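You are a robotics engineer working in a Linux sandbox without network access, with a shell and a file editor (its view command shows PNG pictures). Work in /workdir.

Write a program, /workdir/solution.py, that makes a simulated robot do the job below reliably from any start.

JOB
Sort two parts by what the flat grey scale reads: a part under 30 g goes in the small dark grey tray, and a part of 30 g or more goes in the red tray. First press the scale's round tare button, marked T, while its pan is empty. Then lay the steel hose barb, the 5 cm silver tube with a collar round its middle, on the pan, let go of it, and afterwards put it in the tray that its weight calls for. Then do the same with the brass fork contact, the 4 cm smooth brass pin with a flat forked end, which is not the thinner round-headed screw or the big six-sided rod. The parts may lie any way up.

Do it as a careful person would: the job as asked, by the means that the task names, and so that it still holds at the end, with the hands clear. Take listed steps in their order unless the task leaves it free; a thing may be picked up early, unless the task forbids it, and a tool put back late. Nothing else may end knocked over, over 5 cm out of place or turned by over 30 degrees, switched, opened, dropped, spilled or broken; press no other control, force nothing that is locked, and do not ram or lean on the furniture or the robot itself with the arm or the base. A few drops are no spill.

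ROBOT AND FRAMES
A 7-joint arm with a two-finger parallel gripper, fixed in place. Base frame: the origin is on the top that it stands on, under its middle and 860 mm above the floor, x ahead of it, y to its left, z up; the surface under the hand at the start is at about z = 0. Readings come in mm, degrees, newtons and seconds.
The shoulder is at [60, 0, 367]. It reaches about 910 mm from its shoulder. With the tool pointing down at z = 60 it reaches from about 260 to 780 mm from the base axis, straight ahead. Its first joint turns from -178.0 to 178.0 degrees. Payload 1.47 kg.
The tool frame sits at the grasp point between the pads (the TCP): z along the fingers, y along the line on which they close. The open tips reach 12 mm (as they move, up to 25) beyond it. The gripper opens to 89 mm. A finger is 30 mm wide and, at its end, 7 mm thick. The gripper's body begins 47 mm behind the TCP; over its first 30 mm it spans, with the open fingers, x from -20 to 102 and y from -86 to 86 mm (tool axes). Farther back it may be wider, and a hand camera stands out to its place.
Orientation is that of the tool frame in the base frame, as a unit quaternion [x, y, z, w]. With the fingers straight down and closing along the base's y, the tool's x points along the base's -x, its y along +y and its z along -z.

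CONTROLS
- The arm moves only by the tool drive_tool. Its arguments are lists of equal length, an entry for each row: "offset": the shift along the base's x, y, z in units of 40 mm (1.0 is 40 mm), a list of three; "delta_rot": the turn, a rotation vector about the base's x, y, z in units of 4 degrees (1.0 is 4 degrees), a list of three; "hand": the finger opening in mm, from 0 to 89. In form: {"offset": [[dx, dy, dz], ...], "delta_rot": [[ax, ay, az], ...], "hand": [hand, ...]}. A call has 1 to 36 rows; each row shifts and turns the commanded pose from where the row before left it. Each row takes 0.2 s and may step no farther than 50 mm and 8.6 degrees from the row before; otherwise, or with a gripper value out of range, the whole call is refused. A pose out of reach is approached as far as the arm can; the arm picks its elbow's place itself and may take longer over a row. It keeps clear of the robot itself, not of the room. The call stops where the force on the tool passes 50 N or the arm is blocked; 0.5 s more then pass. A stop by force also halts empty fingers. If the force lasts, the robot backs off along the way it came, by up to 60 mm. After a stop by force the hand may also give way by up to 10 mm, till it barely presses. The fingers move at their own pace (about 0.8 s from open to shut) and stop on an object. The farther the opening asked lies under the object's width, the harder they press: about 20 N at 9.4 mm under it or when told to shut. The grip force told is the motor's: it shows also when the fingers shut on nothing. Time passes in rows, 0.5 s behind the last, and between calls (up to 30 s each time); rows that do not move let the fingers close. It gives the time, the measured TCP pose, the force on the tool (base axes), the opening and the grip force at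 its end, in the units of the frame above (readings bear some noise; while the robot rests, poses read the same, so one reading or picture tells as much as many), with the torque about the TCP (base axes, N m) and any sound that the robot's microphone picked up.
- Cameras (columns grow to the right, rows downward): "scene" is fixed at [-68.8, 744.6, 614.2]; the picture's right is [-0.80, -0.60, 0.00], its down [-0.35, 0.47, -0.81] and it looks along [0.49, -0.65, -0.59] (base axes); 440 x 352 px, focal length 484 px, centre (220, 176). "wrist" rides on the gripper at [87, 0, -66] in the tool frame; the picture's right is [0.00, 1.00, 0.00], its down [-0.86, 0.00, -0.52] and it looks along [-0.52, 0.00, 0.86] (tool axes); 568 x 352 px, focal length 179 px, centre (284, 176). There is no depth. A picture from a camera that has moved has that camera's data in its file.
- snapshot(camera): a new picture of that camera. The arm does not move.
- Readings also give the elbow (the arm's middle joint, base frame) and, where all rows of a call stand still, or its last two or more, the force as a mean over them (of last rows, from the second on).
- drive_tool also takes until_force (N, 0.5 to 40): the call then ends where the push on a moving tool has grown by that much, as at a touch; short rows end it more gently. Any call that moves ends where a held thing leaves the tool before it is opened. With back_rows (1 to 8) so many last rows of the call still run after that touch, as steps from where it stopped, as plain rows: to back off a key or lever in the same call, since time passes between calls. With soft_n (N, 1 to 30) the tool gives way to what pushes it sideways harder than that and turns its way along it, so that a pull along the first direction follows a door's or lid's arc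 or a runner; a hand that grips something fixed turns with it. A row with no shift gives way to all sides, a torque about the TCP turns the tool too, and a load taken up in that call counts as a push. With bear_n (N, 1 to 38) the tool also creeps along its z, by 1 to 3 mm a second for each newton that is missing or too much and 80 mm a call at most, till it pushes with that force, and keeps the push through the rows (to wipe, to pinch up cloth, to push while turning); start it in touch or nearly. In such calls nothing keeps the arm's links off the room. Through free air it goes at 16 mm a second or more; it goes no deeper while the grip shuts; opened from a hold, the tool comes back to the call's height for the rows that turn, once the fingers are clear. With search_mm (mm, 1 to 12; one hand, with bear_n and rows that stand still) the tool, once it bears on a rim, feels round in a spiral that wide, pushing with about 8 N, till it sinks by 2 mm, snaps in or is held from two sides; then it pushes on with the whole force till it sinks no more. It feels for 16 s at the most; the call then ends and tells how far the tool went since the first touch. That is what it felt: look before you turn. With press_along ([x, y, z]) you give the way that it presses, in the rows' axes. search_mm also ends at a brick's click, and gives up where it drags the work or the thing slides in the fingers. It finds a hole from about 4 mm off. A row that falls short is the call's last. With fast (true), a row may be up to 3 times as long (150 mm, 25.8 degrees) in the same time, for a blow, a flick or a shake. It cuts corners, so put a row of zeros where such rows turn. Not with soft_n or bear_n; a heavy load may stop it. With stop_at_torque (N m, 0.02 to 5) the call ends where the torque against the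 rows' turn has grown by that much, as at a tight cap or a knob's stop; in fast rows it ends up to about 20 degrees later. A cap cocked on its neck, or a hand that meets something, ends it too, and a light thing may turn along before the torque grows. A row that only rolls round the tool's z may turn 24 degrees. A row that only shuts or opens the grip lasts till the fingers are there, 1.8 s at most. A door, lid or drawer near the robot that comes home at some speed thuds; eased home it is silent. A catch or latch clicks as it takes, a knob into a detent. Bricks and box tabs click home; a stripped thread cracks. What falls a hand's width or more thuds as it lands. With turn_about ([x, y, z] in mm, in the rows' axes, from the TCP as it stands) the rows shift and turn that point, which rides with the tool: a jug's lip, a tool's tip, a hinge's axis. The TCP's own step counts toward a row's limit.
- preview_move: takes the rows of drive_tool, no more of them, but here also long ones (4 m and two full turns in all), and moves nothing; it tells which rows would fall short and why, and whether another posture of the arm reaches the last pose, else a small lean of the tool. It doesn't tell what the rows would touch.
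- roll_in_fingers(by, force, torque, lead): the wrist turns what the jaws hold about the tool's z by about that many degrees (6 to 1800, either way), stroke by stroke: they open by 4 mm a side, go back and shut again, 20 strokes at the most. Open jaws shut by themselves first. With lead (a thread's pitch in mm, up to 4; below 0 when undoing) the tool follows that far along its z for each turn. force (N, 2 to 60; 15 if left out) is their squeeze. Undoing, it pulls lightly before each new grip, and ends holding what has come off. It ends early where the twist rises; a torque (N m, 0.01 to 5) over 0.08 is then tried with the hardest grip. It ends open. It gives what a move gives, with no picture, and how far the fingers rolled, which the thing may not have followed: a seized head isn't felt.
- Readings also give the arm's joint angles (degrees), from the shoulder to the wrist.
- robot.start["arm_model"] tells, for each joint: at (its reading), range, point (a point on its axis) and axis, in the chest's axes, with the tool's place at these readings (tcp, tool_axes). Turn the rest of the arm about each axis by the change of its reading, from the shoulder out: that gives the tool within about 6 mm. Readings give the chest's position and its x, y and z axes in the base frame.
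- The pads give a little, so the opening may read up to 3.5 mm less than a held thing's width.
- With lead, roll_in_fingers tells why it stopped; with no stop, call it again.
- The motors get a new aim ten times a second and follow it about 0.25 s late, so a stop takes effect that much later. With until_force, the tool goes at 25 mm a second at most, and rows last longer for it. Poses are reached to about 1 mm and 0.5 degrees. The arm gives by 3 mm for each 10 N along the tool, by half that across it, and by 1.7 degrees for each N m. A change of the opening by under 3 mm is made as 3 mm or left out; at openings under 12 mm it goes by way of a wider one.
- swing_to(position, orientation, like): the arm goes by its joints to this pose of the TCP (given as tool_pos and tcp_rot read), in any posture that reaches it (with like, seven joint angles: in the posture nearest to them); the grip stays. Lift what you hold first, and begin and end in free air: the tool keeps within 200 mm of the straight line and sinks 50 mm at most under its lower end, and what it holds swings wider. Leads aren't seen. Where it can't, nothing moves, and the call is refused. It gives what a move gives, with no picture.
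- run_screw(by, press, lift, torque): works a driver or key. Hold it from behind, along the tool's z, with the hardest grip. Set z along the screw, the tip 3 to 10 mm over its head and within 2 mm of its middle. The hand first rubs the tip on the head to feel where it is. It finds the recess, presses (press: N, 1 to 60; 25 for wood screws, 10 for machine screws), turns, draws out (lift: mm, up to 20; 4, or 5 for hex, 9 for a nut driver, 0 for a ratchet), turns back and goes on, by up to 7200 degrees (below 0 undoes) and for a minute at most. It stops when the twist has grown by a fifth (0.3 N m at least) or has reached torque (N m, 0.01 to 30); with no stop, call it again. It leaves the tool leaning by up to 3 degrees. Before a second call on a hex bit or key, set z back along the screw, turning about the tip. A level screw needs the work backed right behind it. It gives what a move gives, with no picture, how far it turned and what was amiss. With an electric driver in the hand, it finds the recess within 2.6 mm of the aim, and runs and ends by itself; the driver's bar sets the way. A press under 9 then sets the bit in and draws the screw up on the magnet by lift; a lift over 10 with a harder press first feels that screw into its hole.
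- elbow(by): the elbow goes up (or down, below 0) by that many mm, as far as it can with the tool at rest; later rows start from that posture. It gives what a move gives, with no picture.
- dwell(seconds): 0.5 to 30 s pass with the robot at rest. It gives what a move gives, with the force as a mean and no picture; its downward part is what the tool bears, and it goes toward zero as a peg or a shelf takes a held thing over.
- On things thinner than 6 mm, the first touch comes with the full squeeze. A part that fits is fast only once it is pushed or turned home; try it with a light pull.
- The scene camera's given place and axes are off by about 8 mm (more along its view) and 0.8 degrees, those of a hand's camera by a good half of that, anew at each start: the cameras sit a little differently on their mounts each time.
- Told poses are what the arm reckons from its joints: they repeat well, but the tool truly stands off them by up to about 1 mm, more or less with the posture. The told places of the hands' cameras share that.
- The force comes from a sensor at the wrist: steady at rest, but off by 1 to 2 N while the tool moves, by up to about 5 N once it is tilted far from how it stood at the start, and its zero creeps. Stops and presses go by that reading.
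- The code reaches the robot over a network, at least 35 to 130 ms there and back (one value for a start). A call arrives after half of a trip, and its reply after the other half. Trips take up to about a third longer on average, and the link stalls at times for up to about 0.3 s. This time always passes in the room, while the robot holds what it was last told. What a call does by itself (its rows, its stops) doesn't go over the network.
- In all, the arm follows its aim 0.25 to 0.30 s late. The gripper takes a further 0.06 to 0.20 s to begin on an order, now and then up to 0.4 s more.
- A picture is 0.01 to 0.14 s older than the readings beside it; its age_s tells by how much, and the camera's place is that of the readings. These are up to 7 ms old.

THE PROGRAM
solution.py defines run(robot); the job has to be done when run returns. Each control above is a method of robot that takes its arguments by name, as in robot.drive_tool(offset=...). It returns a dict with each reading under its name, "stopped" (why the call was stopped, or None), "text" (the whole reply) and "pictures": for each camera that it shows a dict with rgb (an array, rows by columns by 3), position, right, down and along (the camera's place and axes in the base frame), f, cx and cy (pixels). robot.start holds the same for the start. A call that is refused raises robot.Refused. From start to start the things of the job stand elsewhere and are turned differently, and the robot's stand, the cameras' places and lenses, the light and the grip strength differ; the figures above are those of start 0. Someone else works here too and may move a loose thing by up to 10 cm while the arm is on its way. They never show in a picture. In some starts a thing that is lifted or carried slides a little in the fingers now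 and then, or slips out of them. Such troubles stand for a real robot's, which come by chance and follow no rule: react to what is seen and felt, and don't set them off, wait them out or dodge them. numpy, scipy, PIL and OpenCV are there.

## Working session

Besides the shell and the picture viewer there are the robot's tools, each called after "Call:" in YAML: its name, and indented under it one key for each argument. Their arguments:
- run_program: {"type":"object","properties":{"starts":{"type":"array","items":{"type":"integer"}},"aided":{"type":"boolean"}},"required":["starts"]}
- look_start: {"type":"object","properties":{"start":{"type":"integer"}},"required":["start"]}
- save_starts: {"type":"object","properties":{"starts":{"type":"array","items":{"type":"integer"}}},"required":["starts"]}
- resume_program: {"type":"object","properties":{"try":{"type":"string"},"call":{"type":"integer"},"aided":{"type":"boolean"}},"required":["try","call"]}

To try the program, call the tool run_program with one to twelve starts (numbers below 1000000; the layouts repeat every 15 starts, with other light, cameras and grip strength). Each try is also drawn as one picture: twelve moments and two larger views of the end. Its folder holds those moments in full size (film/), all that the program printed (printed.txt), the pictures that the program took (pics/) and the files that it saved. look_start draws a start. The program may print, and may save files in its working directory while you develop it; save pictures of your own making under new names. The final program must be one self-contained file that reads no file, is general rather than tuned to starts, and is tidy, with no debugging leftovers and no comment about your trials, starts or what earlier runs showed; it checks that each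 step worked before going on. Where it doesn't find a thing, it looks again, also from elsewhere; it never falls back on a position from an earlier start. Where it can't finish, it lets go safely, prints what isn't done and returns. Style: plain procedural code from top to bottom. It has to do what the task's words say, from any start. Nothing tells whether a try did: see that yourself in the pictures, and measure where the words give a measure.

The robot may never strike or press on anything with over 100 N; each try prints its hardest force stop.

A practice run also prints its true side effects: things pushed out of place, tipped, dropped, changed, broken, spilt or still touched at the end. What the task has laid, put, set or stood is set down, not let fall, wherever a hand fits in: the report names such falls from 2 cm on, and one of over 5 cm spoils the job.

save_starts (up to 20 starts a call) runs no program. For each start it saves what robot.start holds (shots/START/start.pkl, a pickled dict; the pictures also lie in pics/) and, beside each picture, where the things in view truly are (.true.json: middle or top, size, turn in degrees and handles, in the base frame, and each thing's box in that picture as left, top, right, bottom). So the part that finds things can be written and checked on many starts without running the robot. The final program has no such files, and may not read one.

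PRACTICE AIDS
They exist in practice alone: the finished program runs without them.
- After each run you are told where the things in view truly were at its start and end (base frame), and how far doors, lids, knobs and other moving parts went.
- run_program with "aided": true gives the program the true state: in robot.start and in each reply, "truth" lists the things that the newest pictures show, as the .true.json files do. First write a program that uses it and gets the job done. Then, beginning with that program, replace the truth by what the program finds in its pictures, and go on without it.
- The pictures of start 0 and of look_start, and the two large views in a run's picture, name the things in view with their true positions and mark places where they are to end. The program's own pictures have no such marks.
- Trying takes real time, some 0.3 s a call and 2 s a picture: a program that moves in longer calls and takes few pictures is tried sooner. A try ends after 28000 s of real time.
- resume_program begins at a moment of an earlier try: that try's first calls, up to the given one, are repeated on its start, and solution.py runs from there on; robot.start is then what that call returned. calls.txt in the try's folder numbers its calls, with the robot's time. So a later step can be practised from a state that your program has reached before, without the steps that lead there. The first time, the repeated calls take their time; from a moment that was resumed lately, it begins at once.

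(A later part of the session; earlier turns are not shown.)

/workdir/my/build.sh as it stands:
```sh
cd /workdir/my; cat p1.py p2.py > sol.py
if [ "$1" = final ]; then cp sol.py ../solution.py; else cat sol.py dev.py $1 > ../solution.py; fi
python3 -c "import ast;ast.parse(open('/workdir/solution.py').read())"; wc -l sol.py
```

```bash
cd /workdir; cat my/p2.py
```

```text
# Moving

def tool_axes(yaw, lean=0):
    """The tool pointing down with its camera toward yaw, leaned so that the camera looks more downward."""
    return Rotation.from_euler("ZXY", [yaw, 180, lean], degrees=True).as_matrix()


def hand_pose(xy, z, yaw):
    """A pose of the downward tool, with its yaw counted within the wrist's range."""
    return np.array([xy[0], xy[1], z, bearing(xy) + wrap(yaw - bearing(xy))], float)


def tool_now():
    return np.array(state["reply"]["tool_pos"], float), Rotation.from_quat(state["reply"]["tcp_rot"]).as_matrix()


def pose_now():
    position, axes = tool_now()
    return hand_pose(position, position[2], bearing(axes[:, 1]) + 90)


def note(reply, may_stop=False):
    """Keep the newest readings, and raise if the held part is gone or the arm was stopped unexpectedly."""
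    state["reply"] = reply
    name, lost = state["held"], "left the tool" in (reply["stopped"] or "")
    if name and (lost or reply["width"] < 6):
        state["held"] = None
        things[name] = dict(things[name], xy=pose_now()[:2], score=0)
        raise RuntimeError(f"the {name} slipped out of the fingers")
    if lost or reply["stopped"] and not may_stop:
        raise RuntimeError(f"the arm was stopped ({reply['stopped']})")
    return reply


def drive(robot, goal, step=35, **guard):
    """Go straight to a pose of the downward tool, or as far as it gets."""
    start = pose_now()
    rows = int(np.clip(np.ceil(max(np.linalg.norm((goal - start)[:3]) / step, abs(goal[3] - start[3]) / 7.5)), 1, 36))
    axes = [tool_now()[1]] + [tool_axes(yaw) for yaw in np.linspace(start[3], goal[3], rows + 1)[1:]]
    turns = np.array([Rotation.from_matrix(b @ a.T).as_rotvec(degrees=True) for a, b in zip(axes, axes[1:])])
    turns *= np.minimum(1, 8.5 / (np.linalg.norm(turns, axis=1, keepdims=True) + 1e-9))
    return note(robot.drive_tool(offset=[((goal - start)[:3] / rows / 40).tolist()] * rows, delta_rot=(turns / 4).tolist(),
                                 hand=[state["opening"]] * rows, **guard), may_stop=True)


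def shift(robot, by):
    """Shift the tool without turning it."""
    rows = int(np.ceil(np.linalg.norm(by) / 40 + 1e-6))
    return note(robot.drive_tool(offset=[(np.array(by) / rows / 40).tolist()] * rows, delta_rot=[[0, 0, 0]] * rows,
                                 hand=[state["opening"]] * rows))


def set_fingers(robot, opening):
    state["opening"] = float(opening)
    return shift(robot, (0, 0, 0))["width"]


def swing(robot, camera, yaw, lean):
    """Bring the camera to a high place, with the elbow up."""
    axes = tool_axes(yaw, lean)
    position = camera - axes @ CAMERA
    note(robot.swing_to(position=position.tolist(), orientation=Rotation.from_matrix(axes).as_quat().tolist(),
                        like=[bearing(position), 0, 0, 130, 0, 50, wrap(bearing(position) - yaw)]))


def clearance(poses):
    """How far the hand keeps from obstacles, mapped or felt, and from the ends of its reach, up to 40 mm."""
    poses = np.atleast_2d(poses)
    ahead, across = heading(poses[:, None, 3]), heading(poses[:, None, 3] + 90)
    balls = np.dstack([poses[:, None, :2] + HAND[:, :1] * ahead + HAND[:, 1:2] * across, poses[:, None, 2] - HAND[:, 2]])
    gap = (state["obstacles"].query(balls, distance_upper_bound=110)[0] - HAND[:, 3]).min(1)
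    for bump in state["bumps"]:
        gap = np.minimum(gap, np.linalg.norm(poses[:, :3] - bump, axis=1) / 2)
    radius = np.hypot(poses[:, 0], poses[:, 1])
    return np.minimum(np.minimum(gap, 40), np.minimum(radius - 245, 795 - radius))


def awkwardness(poses):
    """A cost for poses that come near obstacles, wind up the wrist or need a long turn."""
    poses = np.atleast_2d(poses)
    wound = np.abs(poses[:, 3] - bearing(poses.T))
    return (0.12 * np.maximum(35 - clearance(poses), 0) ** 2 + 0.5 * np.maximum(wound - 120, 0) + 10 * np.maximum(wound - 155, 0)
            + 0.06 * np.abs(poses[:, 3] - pose_now()[3]))


def travel(robot, goal):
    """Go to a pose by the shortest way that keeps clear, round obstacles rather than over them."""
    if clearance(goal)[0] < -20:
        raise RuntimeError("there is no room for the hand")
    start = pose_now()
    middle = (start + goal)[:2] / 2
    vias = [middle, start[:2], goal[:2]] + [middle + r * heading(a) for r in (70, 140) for a in range(0, 360, 45)]
    routes = []
    for rise in (0, 70, 150, 240):
        z = max(start[2], goal[2]) + rise
        for via in vias:
            for yaw in ((start[3] + goal[3]) / 2, start[3], goal[3]):
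                route = np.array([start, [*start[:2], z, start[3]], [*via, z, yaw], [*goal[:2], z, goal[3]], goal])
                lengths = np.linalg.norm(np.diff(route, axis=0), axis=1)
                gaps = [clearance(np.linspace(a, b, int(n / 15) + 2)) for a, b, n in zip(route, route[1:], lengths)]
                tight = sum(n * np.mean(np.maximum(30 - gap, 0) ** 2) for n, gap in zip(lengths, gaps))
                routes.append((lengths.sum() + 2 * rise + tight / 20 + 0.01 * len(routes), route, gaps))
        if min(cost for cost, _, _ in routes) < 4 * (rise + 70):
            break
    _, route, gaps = min(routes, key=lambda entry: entry[0])
    if np.allclose(route[2], (route[1] + route[3]) / 2):
        route, gaps = route[[0, 1, 3, 4]], [gaps[0], np.r_[gaps[1], gaps[2]], gaps[3]]
    for before, pose, gap in zip(route, route[1:], gaps):
        guard = {"until_force": 8} if gap.min() < 20 or state["bumps"] else {}
        if np.abs(pose - pose_now()).max() > 2 and drive(robot, pose, 25 if state["held"] else 35, **guard)["stopped"]:
            state["bumps"].append(pose_now()[:3])
            drive(robot, before, until_force=8)
            raise RuntimeError("something is in the hand's way")


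def descend(robot, z, step, force):
    """Go straight down to z or to a touch; tell the height reached."""
    goal = state["over"].copy()
    goal[2] = z
    return drive(robot, goal, step, until_force=force)["tool_pos"][2]


def hover(robot, pose, z):
    state["over"] = np.array([pose[0], pose[1], z, pose[3]])
    travel(robot, state["over"])


def go_home(robot):
    travel(robot, hand_pose(state["centre"], 300, bearing(state["centre"])))


def rise(robot, z):
    height = z - pose_now()[2]
    if height > 2:
        shift(robot, (0, 0, height))


# Looking

def take_picture(robot):
    note(robot.dwell(seconds=0.5))
    picture = robot.snapshot(camera="wrist")["pictures"]["wrist"]
    return make_view(picture, *tool_now(), state["reply"]["width"], state["held"])


def look_at(robot, xy, z, slant, yaw=None):
    """Take a picture of a spot from a clear pose at about height z, if possible with the camera toward yaw."""
    poses = np.array([hand_pose(xy + (slant * (height - CAMERA[2]) - CAMERA[0]) * heading(turn), height, turn)
                      for height in z + np.array([0, 40, 90, 150]) for turn in range(0, 360, 15)])
    cameras = poses[:, :3] + np.column_stack([CAMERA[0] * heading(poses[:, 3]), [-CAMERA[2]] * len(poses)])
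    cost = awkwardness(poses) + 0.6 * (poses[:, 2] - z)
    cost += (z - 40) / 1500 * np.linalg.norm(poses[:, :2] - state["centre"], axis=1)
    cost += 15 * sum(is_hidden(cameras, spot) for spot in make_grid(xy, 25, 25, 25).reshape(-1, 2))
    if yaw is not None:
        cost += 0.4 * np.abs(wrap(poses[:, 3] - yaw))
    state["opening"] = 0.0
    travel(robot, poses[cost.argmin()])
    return take_picture(robot)


def find_workplace(robot):
    """Look round from high up, first where the fixed camera points, till the scale is in sight."""
    scene = robot.start["pictures"]["scene"]
    place, along = np.array(scene["position"]), np.array(scene["along"])
    for turn in (0, 45, -45, 90, -90):
        way = bearing(place - along * place[2] / along[2]) + turn
        swing(robot, at_height(500 * heading(way), 480), way, 33)
        view = take_picture(robot)
        wood = view["rgb"][is_wood(view["rgb"]) & view["shown"]]
        if len(wood) < 5000:
            continue
        state["grey"] = np.median(tint(wood), 0) - (0.59, 0.05)
        state["light"] = np.percentile(lightness(wood), 75)
        scale, tray = [find_box([view], name, 550 * heading(way), 350) for name in ("scale", "red tray")]
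        if scale["score"] > SURE["scale"]:
            middle = 2 * scale["xy"] + tray["xy"] * (tray["score"] > SURE["red tray"])
            state["centre"] = 500 * heading(bearing(middle))
            return
    raise RuntimeError("the scale was not found")


def survey(robot):
    """See the workplace from four sides, fit the camera, find the scale and trays and map the obstacles."""
    centre = state["centre"]
    outward, sideways = heading(bearing(centre) + np.array([0, 90]))
    stations = []
    for out, side, turn in ((-20, 130, -90), (70, -20, -30), (-30, -130, 30), (-90, 10, 100)):
        swing(robot, at_height(centre + out * outward + side * sideways, 470), bearing(centre) + turn, 20)
        stations.append([take_picture(robot)])
        for step in (outward, sideways - outward):
            shift(robot, at_height(40 * step, 0))
            stations[-1].append(take_picture(robot))
    swing(robot, at_height(centre, 370), bearing(centre), 0)
    views = [station[0] for station in stations]
    for _ in range(2):
        calibrate(views, centre)
    for name in BOXES:
        things[name] = find_box(views, name, centre, 400)
    points = np.concatenate([edge_points(view, neighbours) for view, *neighbours in stations])
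    map_obstacles(points, views)
    map_clutter(views)
    return views


def is_same(found, known, slack):
    """Whether two sightings agree. A part that doesn't lie flat seems to point another way from each side."""
    aligned = found.get("leaning") or found.get("vague") or abs(wrap(found["yaw"] - known["yaw"], 180)) < 15
    return aligned and np.linalg.norm(found["xy"] - known["xy"]) < slack


def look_for(robot, name, guess, vague=False):
    """Look round a guessed place from changing sides and heights, till two sightings agree."""
    low = 190 if name == "scale" else LOW_Z if state["held"] else 130
    sure, span = (0.28, 70) if vague else (SURE[name], 130)
    sightings, aim, yaw = [guess], guess["xy"], None
    for higher, slant in ((0, 0.2), (0, 0.25), (50, 0.45), (50, 0.25), (120, 0.3), (30, 0.3)):
        if clearance([hand_pose(aim, LOW_Z, turn) for turn in range(0, 360, 15)]).max() < -20:
            break
        view = look_at(robot, aim, low + higher, slant, yaw)
        found = dict(find([view], name, aim, span), vague=vague)
        agreeing = [other["score"] for other in sightings if is_same(found, other, 12)]
        if agreeing and found["score"] > sure - min(max(agreeing) - sure, 0.07):
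            things[name] = found
            return view
        sightings.append(found)
        aim, yaw = (found if found["score"] > sure - 0.1 else guess)["xy"], pose_now()[3] + 100
    return None


def locate(robot, name):
    """Find a thing afresh: near where it was, else anywhere, else by a poorer likeness. Return the view that shows it."""
    state["ruled out"] = []
    view = look_for(robot, name, things[name])
    if view is not None:
        return view
    go_home(robot)
    views = survey(robot)
    for _ in range(3 if name in PARTS else 1):
        guess = find(views, name, state["centre"], 350)
        view = look_for(robot, name, guess) if guess["score"] > SURE[name] - 0.15 else None
        if view is not None:
            return view
        state["ruled out"].append(guess["xy"])
    state["ruled out"] = []
    view = look_for(robot, name, things[name], vague=True) if name in PARTS else None
    if view is None:
        raise LookupError(f"the {name} was not found")
    return view


def locate_neighbours(robot, name):
    """Find afresh the boxes whose edges lie close to a part, since its fall can shift them; tell if there are any."""
    close = [box for box in BOXES if abs(outside_box(things[name]["xy"], box)) < 40]
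    for box in close:
        locate(robot, box)
    return bool(close)


def still_there(robot, name, slack):
    """Check from right above a thing that it hasn't moved.

    Glare can hide it from there, so a doubt is dropped once a fresh look has found it in the same place.
    """
    known, doubted = things[name], state["doubted"].pop(name, None)
    if doubted and is_same(known, doubted, slack):
        return True
    found = find([take_picture(robot)], name, known["xy"], 60)
    if found["score"] > 0.35 and is_same(found, known, slack):
        return True
    state["doubted"][name] = known
    return False


def read_scale(robot):
    """Read the display from one side after another, till two readings agree."""
    readings = []
    for _ in range(2):
        for turn, slant in ((180, 0.1), (180, 0.45), (270, 0.45), (0, 0.45), (90, 0.45)):
            scale = things["scale"]
            grams = read_display(look_at(robot, spot_on(scale, DISPLAY), 110, slant, scale["yaw"] + turn))
            if grams is not None and grams in readings:
                return grams
            readings.append(grams)
        locate(robot, "scale")
    raise RuntimeError("the display could not be read")


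# The job

def tare(robot):
    """Press the tare button with the shut fingers till it clicks, and see that the scale reads zero."""
    for force in (4, 6, 9):
        view = locate(robot, "scale")
        for name in PARTS:
            found = find_part([view], name, spot_on(things["scale"], PAN), 50)
            if found["floor"] == "scale" and found["score"] > SURE[name]:
                locate(robot, name)
                if things[name]["floor"] == "scale":
                    raise LookupError(f"the pan is not empty: the {name} lies on it")
        button = spot_on(things["scale"], BUTTON)
        poses = np.array([hand_pose(button, FLOORS["scale"] + tip_reach(0), yaw) for yaw in range(0, 360, 15)])
        pose = poses[awkwardness(poses).argmin()]
        hover(robot, pose, LOW_Z)
        descend(robot, pose[2] + 10, 4, force)
        descend(robot, pose[2] - 3, 1, force)
        clicked = "click" in state["reply"]["text"]
        rise(robot, LOW_Z)
        if clicked and read_scale(robot) == 0:
            return
    raise RuntimeError("the tare button did not take")


def outline(pose, half_x, inner_y, outer_y):
    """Points that cover two strips, one on each side of the tool's middle."""
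    local = [(x, side * y) for x in np.linspace(-half_x, half_x, 5) for y in (inner_y, outer_y) for side in (-1, 1)]
    return spot_on({"xy": pose[:2], "yaw": pose[3]}, local)


def plan_grip(view, name):
    """The best grip: square across the part's middle, or, where walls leave no room, off its middle or by its ends."""
    part, (length, _, thickness) = things[name], PARTS[name]
    room = free_room(view, name, part["floor"], part["xy"])
    grips = []
    for turn in (0, *range(60, 121, 6)):
        aslant, lengthwise = np.abs(heading(turn))
        width = thickness * aslant + length * lengthwise
        play = max(11 - aslant * length / 2, 0) if turn else 17
        for yaw in part["yaw"] + turn + np.array([0, 180]):
            for along in np.unique(np.linspace(-play, play, 5)):
                pose = hand_pose(part["xy"] + along * heading(yaw), FLOORS[part["floor"]] + tip_reach(width) + 1.8, yaw)
                missed = sum(np.linalg.norm((pose - other)[:2]) < 6 and abs(wrap(pose[3] - other[3], 180)) < 15
                             for other in state["missed"])
                cost = (60 + abs(turn - 90)) * bool(turn) + 2 * abs(along) + 70 * missed + awkwardness(pose)[0]
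                for spare in (22, 13, 8):
                    half = (width + spare) / 2
                    lacking = 0 if part["leaning"] else max(4 - room(outline(pose, 15, half, half + 9)).min(), 0)
                    grips.append({"cost": cost + (0.1 + 0.2 * lengthwise) * (22 - spare) ** 2 + 8 * lacking ** 2, "pose": pose,
                                  "width": width, "opening": width + spare, "square": not (turn or along or part["leaning"])})
    return min(grips, key=lambda grip: grip["cost"])


def pick_up(robot, name, view):
    part, grip = things[name], plan_grip(view, name)
    pose, state["opening"] = grip["pose"], float(grip["opening"])
    hover(robot, pose, pose[2] + 55)
    if not still_there(robot, name, 8):
        raise RuntimeError(f"the {name} doesn't show where it was")
    set_fingers(robot, grip["opening"])
    state["missed"].append(pose)
    if descend(robot, pose[2], 3, 4) > pose[2] + (25 if part["leaning"] else 3):
        raise RuntimeError(f"the fingers met something on the way down to the {name}")
    if part["leaning"]:
        shift(robot, (0, 0, 2.5))
    if not max(PARTS[name][2] - 7.5, 7) < set_fingers(robot, 0) < grip["width"] + 4:
        set_fingers(robot, grip["opening"])
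        raise RuntimeError(f"the fingers did not close on the {name}")
    over_floor = pose_now()[2] - FLOORS[part["floor"]]
    state.update(held=name, grip=grip, over_floor=over_floor, missed=[])
    drive(robot, np.array([*pose[:2], over_floor + LIFT, pose[3]]), 10)


def plan_place(view, floor):
    """The pose at which the held part and the opening fingers have the most room in a tray."""
    name, tray = state["held"], things[floor]
    room = free_room(view, name, floor, tray["xy"])
    poses = np.array([hand_pose(xy, FLOORS[floor] + state["over_floor"], tray["yaw"] + turn)
                      for xy in make_grid(tray["xy"], 24, 16, 4, tray["yaw"]).reshape(-1, 2) for turn in range(0, 360, 15)])
    half = state["reply"]["width"] / 2
    gaps = np.array([room(np.concatenate([outline(pose, 15, half, half + 15), outline(pose, PARTS[name][0] / 2, 0, 8)])).min()
                     for pose in poses])
    return poses[(awkwardness(poses) + 1.5 * np.maximum(16 - gaps, 0) ** 2).argmin()]


def let_go(robot, floor):
    """Lower the held part till it rests on the floor below, and open the fingers."""
    rest, lowest = FLOORS[floor] + state["over_floor"], FLOORS[floor] + tip_reach(state["reply"]["width"]) - 2
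    descend(robot, rest + 8, 3, 4)
    if not any(descend(robot, lowest, 1, force) < rest + slack for force, slack in ((2, 2), (3, 5), (7, 10))):
        state["grip"]["square"] = False
        raise RuntimeError("the part met something on the way down")
    name, state["held"] = state["held"], None
    things[name] = dict(things[name], xy=state["over"][:2], yaw=state["over"][3], score=SURE[name] + 0.1)
    set_fingers(robot, state["reply"]["width"] + 12)
    drive(robot, state["over"] + (0, 0, 20, 0), 10)


def set_down(robot, floor):
    if floor == "scale":
        poses = np.array([hand_pose(spot_on(things[floor], PAN), FLOORS[floor] + state["over_floor"], yaw)
                          for yaw in things[floor]["yaw"] + np.arange(0, 360, 15)])
        pose = poses[(awkwardness(poses) + 0.3 * np.abs(poses[:, 3] - bearing(poses.T))).argmin()]
    else:
        pose = plan_place(locate(robot, floor), floor)
    hover(robot, pose, state["over_floor"] + LIFT)
    if not still_there(robot, floor, 35 if floor == "scale" else 8):
        if floor == "scale":
            locate(robot, floor)
        raise RuntimeError(f"the {floor} doesn't show where it was")
    let_go(robot, floor)


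def sort_part(robot, name):
    """Weigh a part and lay it in its tray, deciding each step from where the part is seen to be.

    A part that couldn't be gripped squarely goes by way of the pan, where it is gripped anew.
    """
    tray, laid = None, False
    for _ in range(16):
        try:
            rise(robot, LOW_Z)
            if not state["held"]:
                view = locate(robot, name)
                if things[name]["floor"] != tray and locate_neighbours(robot, name):
                    view = locate(robot, name)
                if things[name]["floor"] == tray:
                    return tray
                on_pan = outside(things[name]["xy"], spot_on(things["scale"], PAN), things["scale"]["yaw"], (90, 90)) < 0
                if tray is None and laid and on_pan:
                    grams = read_scale(robot)
                    laid = False
                    if grams == 0:
                        raise RuntimeError("the scale shows no weight")
                    tray = "grey tray" if grams < LIMIT_GRAMS else "red tray"
                    print(f"The {name} weighs {grams} g.")
                pick_up(robot, name, view)
            set_down(robot, tray if tray and state["grip"]["square"] else "scale")
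            laid = True
        except RuntimeError as trouble:
            print(f"Trying again: {trouble}.")
    raise LookupError(f"too many tries with the {name}")


def withdraw(robot):
    """Put back what is still held and take the hand up, clear of everything."""
    if state["held"]:
        hover(robot, state["grip"]["pose"], state["over_floor"] + LIFT)
        let_go(robot, things[state["held"]]["floor"])
    if "obstacles" in state:
        go_home(robot)


def run(robot):
    things.clear()
    state.clear()
    state.update({"reply": robot.start, "mount": np.zeros(6), "opening": 0.0, "held": None, "clutter": True,
                  "missed": [], "bumps": [], "ruled out": [], "doubted": {}})
    to_do = ["tare the scale"] + [f"weigh and sort the {name}" for name in PARTS]
    try:
        rise(robot, 340)
        find_workplace(robot)
        views = survey(robot)
        for name in PARTS:
            things[name] = find_part(views, name, state["centre"], 350)
        tare(robot)
        to_do.pop(0)
        for name in PARTS:
            print(f"The {name} lies in the {sort_part(robot, name)}.")
            to_do.pop(0)
    except (RuntimeError, LookupError, robot.Refused) as trouble:
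        print(f"Stopped: {trouble}. Not done: {'; '.join(to_do)}.")
    try:
        withdraw(robot)
    except (RuntimeError, robot.Refused) as trouble:
        print(f"The hand could not withdraw: {trouble}.")
```

```bash
cd /workdir; cat my/dev.py; cat my/drops.py; cat my/tr3.py; ls runs | tail -20; nproc
```

```text
# ---- development logging (not part of the final program)
import pickle as _pk, time as _tm
_LOG = []; QUIET = False
_OUT = []
def _say(*a):
    _OUT.append('%6.1f ' % state["reply"].get("time", 0) + ' '.join(str(x) for x in a))
_note = note
def note(reply, may_stop=False):
    state["reply"] = reply
    _say('  at', reply["tool_pos"], 'yaw %.0f' % pose_now()[3], 'w', reply["width"], 'F', reply["contact_force"], 'E', reply["elbow"], 'J', [round(j) for j in reply["joint angles"]], 'STOP ' + str(reply["stopped"]) if reply["stopped"] else '', [l for l in reply["text"].splitlines() if 'heard' in l] or '')
    return _note(reply, may_stop)
_make_view = make_view
def make_view(picture, position, axes, opening, holding):
    _LOG.append(dict(pic=picture, pos=position, axes=axes, width=opening, held=holding, things={k: dict(v) for k, v in things.items()}, st={k: state.get(k) for k in ('mount', 'grey', 'light', 'centre')}))
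    _say('picture', len(_LOG) - 1)
    return _make_view(picture, position, axes, opening, holding)
def _wrap(name):
    f = globals()[name]
    def g(*a, **k):
        t = _tm.process_time()
        r = f(*a, **k)
        txt = r
        if isinstance(r, dict) and "score" in r: txt = '%.2f %s %.0f %s' % (r["score"], np.round(r["xy"], 1), r["yaw"], r.get("floor", "") + " LEAN" * r.get("leaning", 0))
        elif isinstance(r, dict): txt = '%s open %.0f w %.0f cost %.0f %s' % (np.round(r["pose"]), r["opening"], r["width"], r["cost"], 'sq' * r["square"])
        _say(name.upper(), [x for x in a if isinstance(x, str)], txt, '(%.1fs)' % (_tm.process_time() - t))
        return r
    globals()[name] = g
for _n in ('find_box', 'find_part', 'read_display', 'plan_grip', 'plan_place'): _wrap(_n)
_take = take_picture
def take_picture(robot):
    note(robot.dwell(seconds=0.5))
    shot = robot.snapshot(camera="wrist")
    view = make_view(shot["pictures"]["wrist"], *tool_now(), state["reply"]["width"], state["held"])
    _LOG[-1]['truth'] = shot.get("truth")
    for t in shot.get("truth") or []:
        if t['name'] in ('steel hose barb', 'brass fork contact'):
            key = str((t.get('centre'), t.get('yaw'), t.get('tilt')))
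            if state.get('T' + t['name']) != key and not state["held"]:
                state['T' + t['name']] = key; _say('TRUE', t['name'][6:10], key)
    return view
_drive = drive
def drive(robot, goal, step=35, **guard):
    _say('drive', np.round(goal, 1), guard or '', 'clear %.0f' % clearance(np.linspace(pose_now(), goal, 12)).min())
    return _drive(robot, goal, step, **guard)
_print = print
def print(*a):
    _say("PRINT", *a); QUIET or _print(*a)
_run = run
def run(robot):
    _LOG.clear(); _OUT.clear()
    try:
        _run(robot)
    finally:
        open('trace.txt', 'w').write('\n'.join(_OUT))
        _pk.dump((_LOG, state["obstacles"].data if "obstacles" in state else None), open('log2.pkl', 'wb'))
        _print('time', state["reply"].get("time"), 'pictures', len(_LOG))

# ---- dev scenario: deliberate drops on box edges to practise recovery
DROPS = {}
_set_down = set_down
def set_down(robot, floor):
    name = state["held"]
    rng = state.setdefault('rng', np.random.default_rng(int(abs(state["mount"][0]) * 1e4)))
    own, other = ("grey tray", "red tray") if name == "hose barb" else ("red tray", "grey tray")
    todo = state.setdefault('D' + name, [own, own, "scale", own])
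    if not todo or floor == "scale":
        return _set_down(robot, floor)
    box = todo.pop(0)
    source = things[own if box == "scale" else "scale"]["xy"]
    way = heading(bearing(source - things[box]["xy"]) + rng.uniform(-35, 35))
    line = things[box]["xy"] + np.arange(0, 200)[:, None] * way
    out = rng.uniform(-4, 12)
    xy = line[np.abs(outside_box(line, box) - out).argmin()]
    turn = bearing(way) + rng.uniform(-60, 60)
    poses = np.array([hand_pose(xy, LOW_Z, turn + k) for k in (0, 180)])
    travel(robot, poses[awkwardness(poses).argmin()])
    _say('DROP', box, round(out), round(turn - bearing(way)), np.round(xy))
    set_fingers(robot, state["reply"]["width"] + 15)
    robot.dwell(seconds=1)
    set_fingers(robot, 0)
_sort_part = sort_part
def sort_part(robot, name):
    for _ in range(2):
        try:
            return _sort_part(robot, name)
        except LookupError as e:
            print('GAVE UP', e)
            if 'not found' in str(e): return None
QUIET = True
# after each DROP: the finds, grips and messages up to the next successful lift
import sys,re,glob
for f in sorted(glob.glob('/workdir/runs/'+sys.argv[1]+'/trace.txt')):
    out=[f.split('/')[-2]]; on=False; k=0
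    for l in open(f):
        r=l[7:].strip()
        if r.startswith('picture'): k=r.split()[1]
        if r.startswith('DROP') or ('slipped' in r and not on): on=True; out.append('\n'+r.replace(' tray','').replace('PRINT Trying again: the ',''))
        elif 'lies in' in r or 'GAVE' in r or 'Stopped' in r: out.append(r[6:]); on=False
        elif on and r.startswith('FIND_PART'):
            m=re.search(r"\] (\S+) \[ ?(\S+) +(\S+) *\] (\S+) (\w+)(.*?)\(",r); out.append('#%s %s %.0f,%.0f/%s%s%s'%(k,m[1],float(m[2]),float(m[3]),m[4],m[5][0],'L'*('LEAN' in m[6])))
        elif on and r.startswith('TRUE'): out.append('T'+r[5]+re.sub(r'\.0|None| ','',r[10:]))
        elif on and r.startswith('PLAN_GRIP'): out.append('GRIP'+re.sub(r'\.| +(?=\s)','',r.split("']")[1].rsplit('(',1)[0]))
        elif on and r.startswith('PRINT') and 'slipped' not in r: out.append('!'+r[6:].replace('Trying again: ','')[:42])
        elif on and 'passed its limit' in r or 'blocked' in r: out.append('FORCE')
    print(' '.join(out))
018_start63
019_start64
019_start65
019_start66
019_start67
019_start68
019_start69
019_start70
019_start71
019_start72
019_start73
019_start74
019_start75
020_start65
020_start78
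020_start86
021_start81
021_start82
021_start87
021_start88
2
```

Call:
run_program:
  starts: [82,87,88]
  aided: true

```text
start 82: the program ran to its end; ended at 382 s after 275 calls; force stops 0; side effects: none; picture: runs/022_start82/film.png
truly, at the start (base frame, mm): parts scale tare button middle [275.0, 411.0, 19.0], slid to -0.0 (shut 0.0, open 2.0); steel hose barb middle [286.0, 215.0, 9.0], turned -135.0 degrees; parts scale pan top [387.0, 376.0, 18.0], turned -135.0 degrees; count tray top [334.0, 138.0, 4.0], turned 92.0 degrees; brass fork contact middle [551.0, 325.0, 6.0], turned -135.0 degrees; reject tray top [495.0, 191.0, 4.0], turned -176.0 degrees; vice jaw middle [113.0, 311.0, 70.0], slid to 0.0 (shut 0.0, open 80.0); vice screw bar middle [60.0, 364.0, 46.0], turned to 0.0 degrees (shut 0.0, open 200.0); parts scale middle [375.0, 389.0, 9.0], turned -135.0 degrees
truly, at the end (base frame, mm): parts scale tare button middle [275.0, 411.0, 19.0], slid to -0.0 (shut 0.0, open 2.0); steel hose barb middle [341.0, 155.0, 13.0], turned -51.0 degrees; parts scale pan top [387.0, 376.0, 18.0], turned -135.0 degrees; count tray top [334.0, 138.0, 4.0], turned 92.0 degrees; brass fork contact middle [509.0, 185.0, 10.0], turned 126.0 degrees; reject tray top [495.0, 191.0, 4.0], turned -176.0 degrees; parts scale middle [375.0, 389.0, 9.0], turned -135.0 degrees; power switch of the dryer middle [497.0, 62.0, 150.0], turned to 9.0 degrees (shut 9.0, open -9.0); threaded nickel sleeve middle [466.0, 169.0, 12.0], turned -156.0 degrees; red tray for rejects middle [495.0, 191.0, 11.0], turned -176.0 degrees; grey counting tray middle [334.0, 138.0, 9.0], turned 92.0 degrees; vice jaw middle [113.0, 311.0, 70.0], slid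 to 0.0 (shut 0.0, open 80.0); heat dial of the dryer middle [392.0, -34.0, 155.0], turned to -90.0 degrees (shut -90.0, open 90.0); pen middle [648.0, 306.0, 5.0], turned -131.0 degrees; vice screw bar middle [60.0, 364.0, 46.0], turned to 0.0 degrees (shut 0.0, open 200.0); start key of the dryer middle [351.0, -89.0, 152.0], slid to -0.0 (shut 0.0, open 2.0)
truly, parts that move: parts scale tare button slides from 0 (shut) to 2 (open) mm: -0 at the start, -0 to 1.4 on the way, -0 at the end; vice jaw slides from 0 (shut) to 80 (open) mm: 0 at the start, 0 to 0 on the way, 0 at the end; vice screw bar turns from 0 (shut) to 200 (open) degrees: 0 at the start, 0 to 0 on the way, 0 at the end; power switch of the dryer turns from 9 (shut) to -9 (open) degrees: 9 at the start, 9 to 9 on the way, 9 at the end; heat dial of the dryer turns from -90 (shut) to 90 (open) degrees: -90 at the start, -90 to -90 on the way, -90 at the end; start key of the dryer slides from 0 (shut) to 2 (open) mm: -0 at the start, -0 to -0 on the way, -0 at the end; drawer of the parts dryer slides from 0 (shut) to 160 (open) mm: 0 at the start, 0 to 0 on the way, 0 at the end; zero key of the tester slides from 0 (shut) to 2 (open) mm: -0 at the start, -0 to -0 on the way, -0 at the end
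time 381.9 pictures 66

start 87: the program ran to its end; ended at 417 s after 305 calls; force stops 0; side effects: none; picture: runs/022_start87/film.png
truly, at the start (base frame, mm): parts scale tare button middle [275.0, 411.0, 19.0], slid to -0.0 (shut 0.0, open 2.0); steel hose barb middle [286.0, 215.0, 9.0], turned -135.0 degrees; parts scale pan top [387.0, 376.0, 18.0], turned -135.0 degrees; count tray top [298.0, 35.0, 4.0], turned -150.0 degrees; brass fork contact middle [551.0, 325.0, 6.0], turned -135.0 degrees; reject tray top [497.0, 248.0, 4.0], turned -129.0 degrees; vice jaw middle [113.0, 311.0, 70.0], slid to 0.0 (shut 0.0, open 80.0); vice screw bar middle [60.0, 364.0, 46.0], turned to 0.0 degrees (shut 0.0, open 200.0); parts scale middle [375.0, 389.0, 9.0], turned -135.0 degrees; power switch of the dryer middle [497.0, 62.0, 150.0], turned to 9.0 degrees (shut 9.0, open -9.0); heat dial of the dryer middle [392.0, -34.0, 155.0], turned to -90.0 degrees (shut -90.0, open 90.0); grey counting tray middle [298.0, 35.0, 9.0], turned -150.0 degrees; threaded nickel sleeve middle [493.0, 212.0, 12.0], turned -109.0 degrees; red tray for rejects middle [497.0, 248.0, 11.0], turned -129.0 degrees; start key of the dryer middle [351.0, -89.0, 152.0], slid to -0.0 (shut 0.0, open 2.0); drawer of the parts dryer middle [444.0, -41.0, 59.0], slid to 0.0 (shut 0.0, open 160.0)
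truly, at the end (base frame, mm): parts scale tare button middle [275.0, 411.0, 19.0], slid to -0.0 (shut 0.0, open 2.0); steel hose barb middle [328.0, 47.0, 13.0], turned -147.0 degrees; parts scale pan top [387.0, 376.0, 18.0], turned -135.0 degrees; count tray top [301.0, 32.0, 4.0], turned -153.0 degrees; brass fork contact middle [496.0, 269.0, 11.0], turned 102.0 degrees; reject tray top [497.0, 251.0, 4.0], turned -129.0 degrees; parts scale middle [375.0, 389.0, 9.0], turned -135.0 degrees; power switch of the dryer middle [497.0, 62.0, 150.0], turned to 9.0 degrees (shut 9.0, open -9.0); red tray for rejects middle [497.0, 251.0, 11.0], turned -129.0 degrees; threaded nickel sleeve middle [494.0, 214.0, 12.0], turned -110.0 degrees; vice jaw middle [113.0, 311.0, 70.0], slid to 0.0 (shut 0.0, open 80.0); heat dial of the dryer middle [392.0, -34.0, 155.0], turned to -90.0 degrees (shut -90.0, open 90.0); pen middle [648.0, 306.0, 5.0], turned -131.0 degrees; vice screw bar middle [60.0, 364.0, 46.0], turned to 0.0 degrees (shut 0.0, open 200.0); grey counting tray middle [301.0, 32.0, 9.0], turned -153.0 degrees; ram of the tester middle [774.0, 159.0, 238.0], slid to -0.0 (shut 0.0, open 76.0)
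truly, parts that move: parts scale tare button slides from 0 (shut) to 2 (open) mm: -0 at the start, -0 to 1.4 on the way, -0 at the end; vice jaw slides from 0 (shut) to 80 (open) mm: 0 at the start, 0 to 0 on the way, 0 at the end; vice screw bar turns from 0 (shut) to 200 (open) degrees: 0 at the start, 0 to 0 on the way, 0 at the end; power switch of the dryer turns from 9 (shut) to -9 (open) degrees: 9 at the start, 9 to 9 on the way, 9 at the end; heat dial of the dryer turns from -90 (shut) to 90 (open) degrees: -90 at the start, -90 to -90 on the way, -90 at the end; start key of the dryer slides from 0 (shut) to 2 (open) mm: -0 at the start, -0 to -0 on the way, -0 at the end; drawer of the parts dryer slides from 0 (shut) to 160 (open) mm: 0 at the start, 0 to 0 on the way, 0 at the end; lever of the compression tester turns from 0 (shut) to 110 (open) degrees: -0 at the start, -0 to -0 on the way, -0 at the end
time 416.9 pictures 66

start 88: the program ran to its end; ended at 453 s after 331 calls; force stops 0; side effects: none; picture: runs/022_start88/film.png
truly, at the start (base frame, mm): parts scale tare button middle [310.0, 446.0, 19.0], slid to -0.0 (shut 0.0, open 2.0); steel hose barb middle [322.0, 251.0, 9.0], turned -135.0 degrees; parts scale pan top [423.0, 412.0, 18.0], turned -135.0 degrees; count tray top [391.0, 145.0, 4.0], turned -89.0 degrees; brass fork contact middle [587.0, 361.0, 6.0], turned -135.0 degrees; reject tray top [503.0, 230.0, 4.0], turned 119.0 degrees; power switch of the dryer middle [532.0, 97.0, 150.0], turned to 9.0 degrees (shut 9.0, open -9.0); heat dial of the dryer middle [427.0, 1.0, 155.0], turned to -90.0 degrees (shut -90.0, open 90.0); start key of the dryer middle [386.0, -54.0, 152.0], slid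 to -0.0 (shut 0.0, open 2.0); drawer of the parts dryer middle [479.0, -6.0, 59.0], slid to 0.0 (shut 0.0, open 160.0); parts dryer middle [540.0, -66.0, 103.0], turned -135.0 degrees; grey counting tray middle [391.0, 145.0, 9.0], turned -89.0 degrees; threaded nickel sleeve middle [471.0, 246.0, 12.0], turned 139.0 degrees; red tray for rejects middle [503.0, 230.0, 11.0], turned 119.0 degrees; ram of the tester middle [810.0, 195.0, 238.0], slid to -0.0 (shut 0.0, open 76.0); parts scale middle [410.0, 424.0, 9.0], turned -135.0 degrees
truly, at the end (base frame, mm): parts scale tare button middle [310.0, 446.0, 19.0], slid to -0.0 (shut 0.0, open 2.0); steel hose barb middle [412.0, 140.0, 13.0], turned -1.0 degrees; parts scale pan top [423.0, 412.0, 18.0], turned -135.0 degrees; count tray top [389.0, 145.0, 4.0], turned -88.0 degrees; brass fork contact middle [513.0, 215.0, 10.0], turned 120.0 degrees; reject tray top [504.0, 226.0, 4.0], turned 119.0 degrees; power switch of the dryer middle [532.0, 97.0, 150.0], turned to 9.0 degrees (shut 9.0, open -9.0); threaded nickel sleeve middle [472.0, 244.0, 12.0], turned 139.0 degrees; parts scale middle [410.0, 424.0, 9.0], turned -135.0 degrees; red tray for rejects middle [504.0, 226.0, 11.0], turned 119.0 degrees; vice jaw middle [148.0, 347.0, 70.0], slid to 0.0 (shut 0.0, open 80.0); grey counting tray middle [389.0, 145.0, 9.0], turned -88.0 degrees; heat dial of the dryer middle [427.0, 1.0, 155.0], turned to -90.0 degrees (shut -90.0, open 90.0); start key of the dryer middle [386.0, -54.0, 152.0], slid to -0.0 (shut 0.0, open 2.0); vice screw bar middle [95.0, 400.0, 46.0], turned to 0.0 degrees (shut 0.0, open 200.0); drawer of the parts dryer middle [479.0, -6.0, 59.0], slid to 0.0 (shut 0.0, open 160.0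)
truly, parts that move: parts scale tare button slides from 0 (shut) to 2 (open) mm: -0 at the start, -0 to 1.4 on the way, -0 at the end; power switch of the dryer turns from 9 (shut) to -9 (open) degrees: 9 at the start, 9 to 9 on the way, 9 at the end; heat dial of the dryer turns from -90 (shut) to 90 (open) degrees: -90 at the start, -90 to -90 on the way, -90 at the end; start key of the dryer slides from 0 (shut) to 2 (open) mm: -0 at the start, -0 to -0 on the way, -0 at the end; drawer of the parts dryer slides from 0 (shut) to 160 (open) mm: 0 at the start, 0 to 0 on the way, 0 at the end; ram of the tester slides from 0 (shut) to 76 (open) mm: -0 at the start, -0 to -0 on the way, -0 at the end; vice jaw slides from 0 (shut) to 80 (open) mm: 0 at the start, 0 to 0 on the way, 0 at the end; vice screw bar turns from 0 (shut) to 200 (open) degrees: 0 at the start, 0 to 0 on the way, 0 at the end
time 452.8 pictures 69
```

```bash
cd /workdir; python3 my/tr3.py '022_*' | cut -c1-900; sh my/build.sh
```

```text
022_start82 
DROP grey 12 22 [329. 194.] Th([319,209,9],96,97) #32 0.79 318,210/112b #33 0.81 318,210/111b #35 0.81 318,211/112b GRIP [318 211 27 112] open 40 w 18 cost 4 sq  #36 0.74 317,212/114b 
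DROP grey 2 35 [332. 186.] Th([341,155,13],-51,97) #37 0.50 339,154/56g #38 0.46 343,154/64g #39 0.43 345,155/53g #40 0.40 339,149/54g #41 0.31 341,153/55g #42 0.48 343,148/50g #54 0.26 614,268/45b #54 0.23 219,205/41b #54 0.19 348,156/51g #55 0.64 344,155/56g #56 0.47 343,155/58g The hose barb lies in the grey tray. 
DROP red 0 46 [484. 230.] Tf([509,185,10],126,90) #64 0.78 510,185/36r #65 0.78 509,184/34r The fork contact lies in the red tray.
022_start87 
DROP grey -3 34 [297.  70.] Th([328,47,13],-147,97) #23 0.62 328,49/123g #24 0.52 325,52/126g The hose barb lies in the grey tray. 
fork contact slipped out of the fingers. Tf([484,325,6],-37,90) #27 0.60 483,326/42b #28 0.74 483,328/49b #31 0.67 482,328/42b GRIP [489 320 26 132] open 62 w 40 cost 346  #32 0.61 485,326/46b !the fingers met something on the way down  #33 0.56 483,327/52b #36 0.68 483,326/50b GRIP [486 323 26 134] open 63 w 41 cost 192  #37 0.59 485,327/44b !the fingers met something on the way down  #38 0.62 483,327/48b #41 0.69 483,327/50b GRIP [486 324 26 134] open 63 w 41 cost 377  #42 0.70 484,324/48b !the fingers met something on the way down  #43 0.60 483,328/42b #46 0.64 483,326/51b GRIP [486 323 26 135] open 63 w 41 cost 323  #47 0.52 485,327/46b Tf([390,382,24],-128,90) #49 0.78 393,381/142s #50 0.79 392,380/143s !The fork contact weighs 36 g. GRIP [392 380 45 143] open 34 w 12 cost 0 sq  #53 0.79 392,380/144s 
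DROP red 0 -9 [475. 287.] Tf([480,314,6],-54,90) #54 0.55 478,316/37b #55 0.51 480,314/37b #58 0.49 480,315/44b GRIP [480 315 26 134] open 62 w 40 cost 117  #59 0.71 480,315/41b Tf([389,378,24],45,90) #61 0.74 391,376/136s #62 0.82 390,377/134s GRIP [390 377 45 134] open 34 w 12 cost 1 sq  #63 0.80 390,376/134s 
DROP red 0 -54 [474. 284.] Tf([496,269,11],102,89) #64 0.74 495,270/14r #65 0.69 496,270/17r The fork contact lies in the red tray.
022_start88 
DROP grey -4 -43 [401. 186.] Th([412,140,13],-1,97) #23 0.65 412,142/81g #24 0.61 413,141/86g The hose barb lies in the grey tray. 
DROP red 2 15 [514. 299.] Tf([544,334,7],-174,89) #32 0.84 544,335/98b #33 0.79 546,334/96b GRIP [546 334 27 96] open 34 w 12 cost 3 sq  #34 0.79 545,332/96b 
DROP red 12 23 [486. 295.] Tf([491,317,6],22,90) #35 0.67 492,321/107b #36 0.68 491,322/111b #39 0.68 491,320/118b GRIP [495 312 27 118] open 34 w 12 cost 18  #40 0.56 492,323/109b Tf([427,419,24],45,90) #42 0.63 429,420/44s GRIP [429 420 45 44] open 34 w 12 cost 0 sq  #43 0.77 427,420/44s 
DROP scale 3 -28 [460. 318.] Tf([499,296,6],-66,90) #44 0.61 501,300/26b #45 0.56 501,300/28b #47 0.33 498,301/16b #48 0.30 504,302/30b #49 0.09 500,300/6b #50 0.48 501,299/27b GRIP [501 299 25 99] open 64 w 42 cost 79  #51 0.79 498,298/29b Tf([420,412,24],151,90) #53 0.75 420,414/151s #54 0.78 420,414/150s GRIP [420 414 45 150] open 34 w 12 cost 0 sq  #55 0.82 420,414/151s 
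DROP red 4 -28 [447. 264.] Tf([421,259,6],84,90) #56 0.68 421,260/-3b #57 0.57 420,260/-5b #60 0.64 421,260/-3b GRIP [421 260 27 -3] open 34 w 12 cost 7 sq  #61 0.24 414,260/178b !the fork contact doesn't show where it was #62 0.73 421,260/-4b #65 0.78 422,260/175b GRIP [422 260 27 -5] open 34 w 12 cost 2 sq  Tf([513,215,10],120,90) #68 0.73 513,216/121r The fork contact lies in the red tray.
917 sol.py
```

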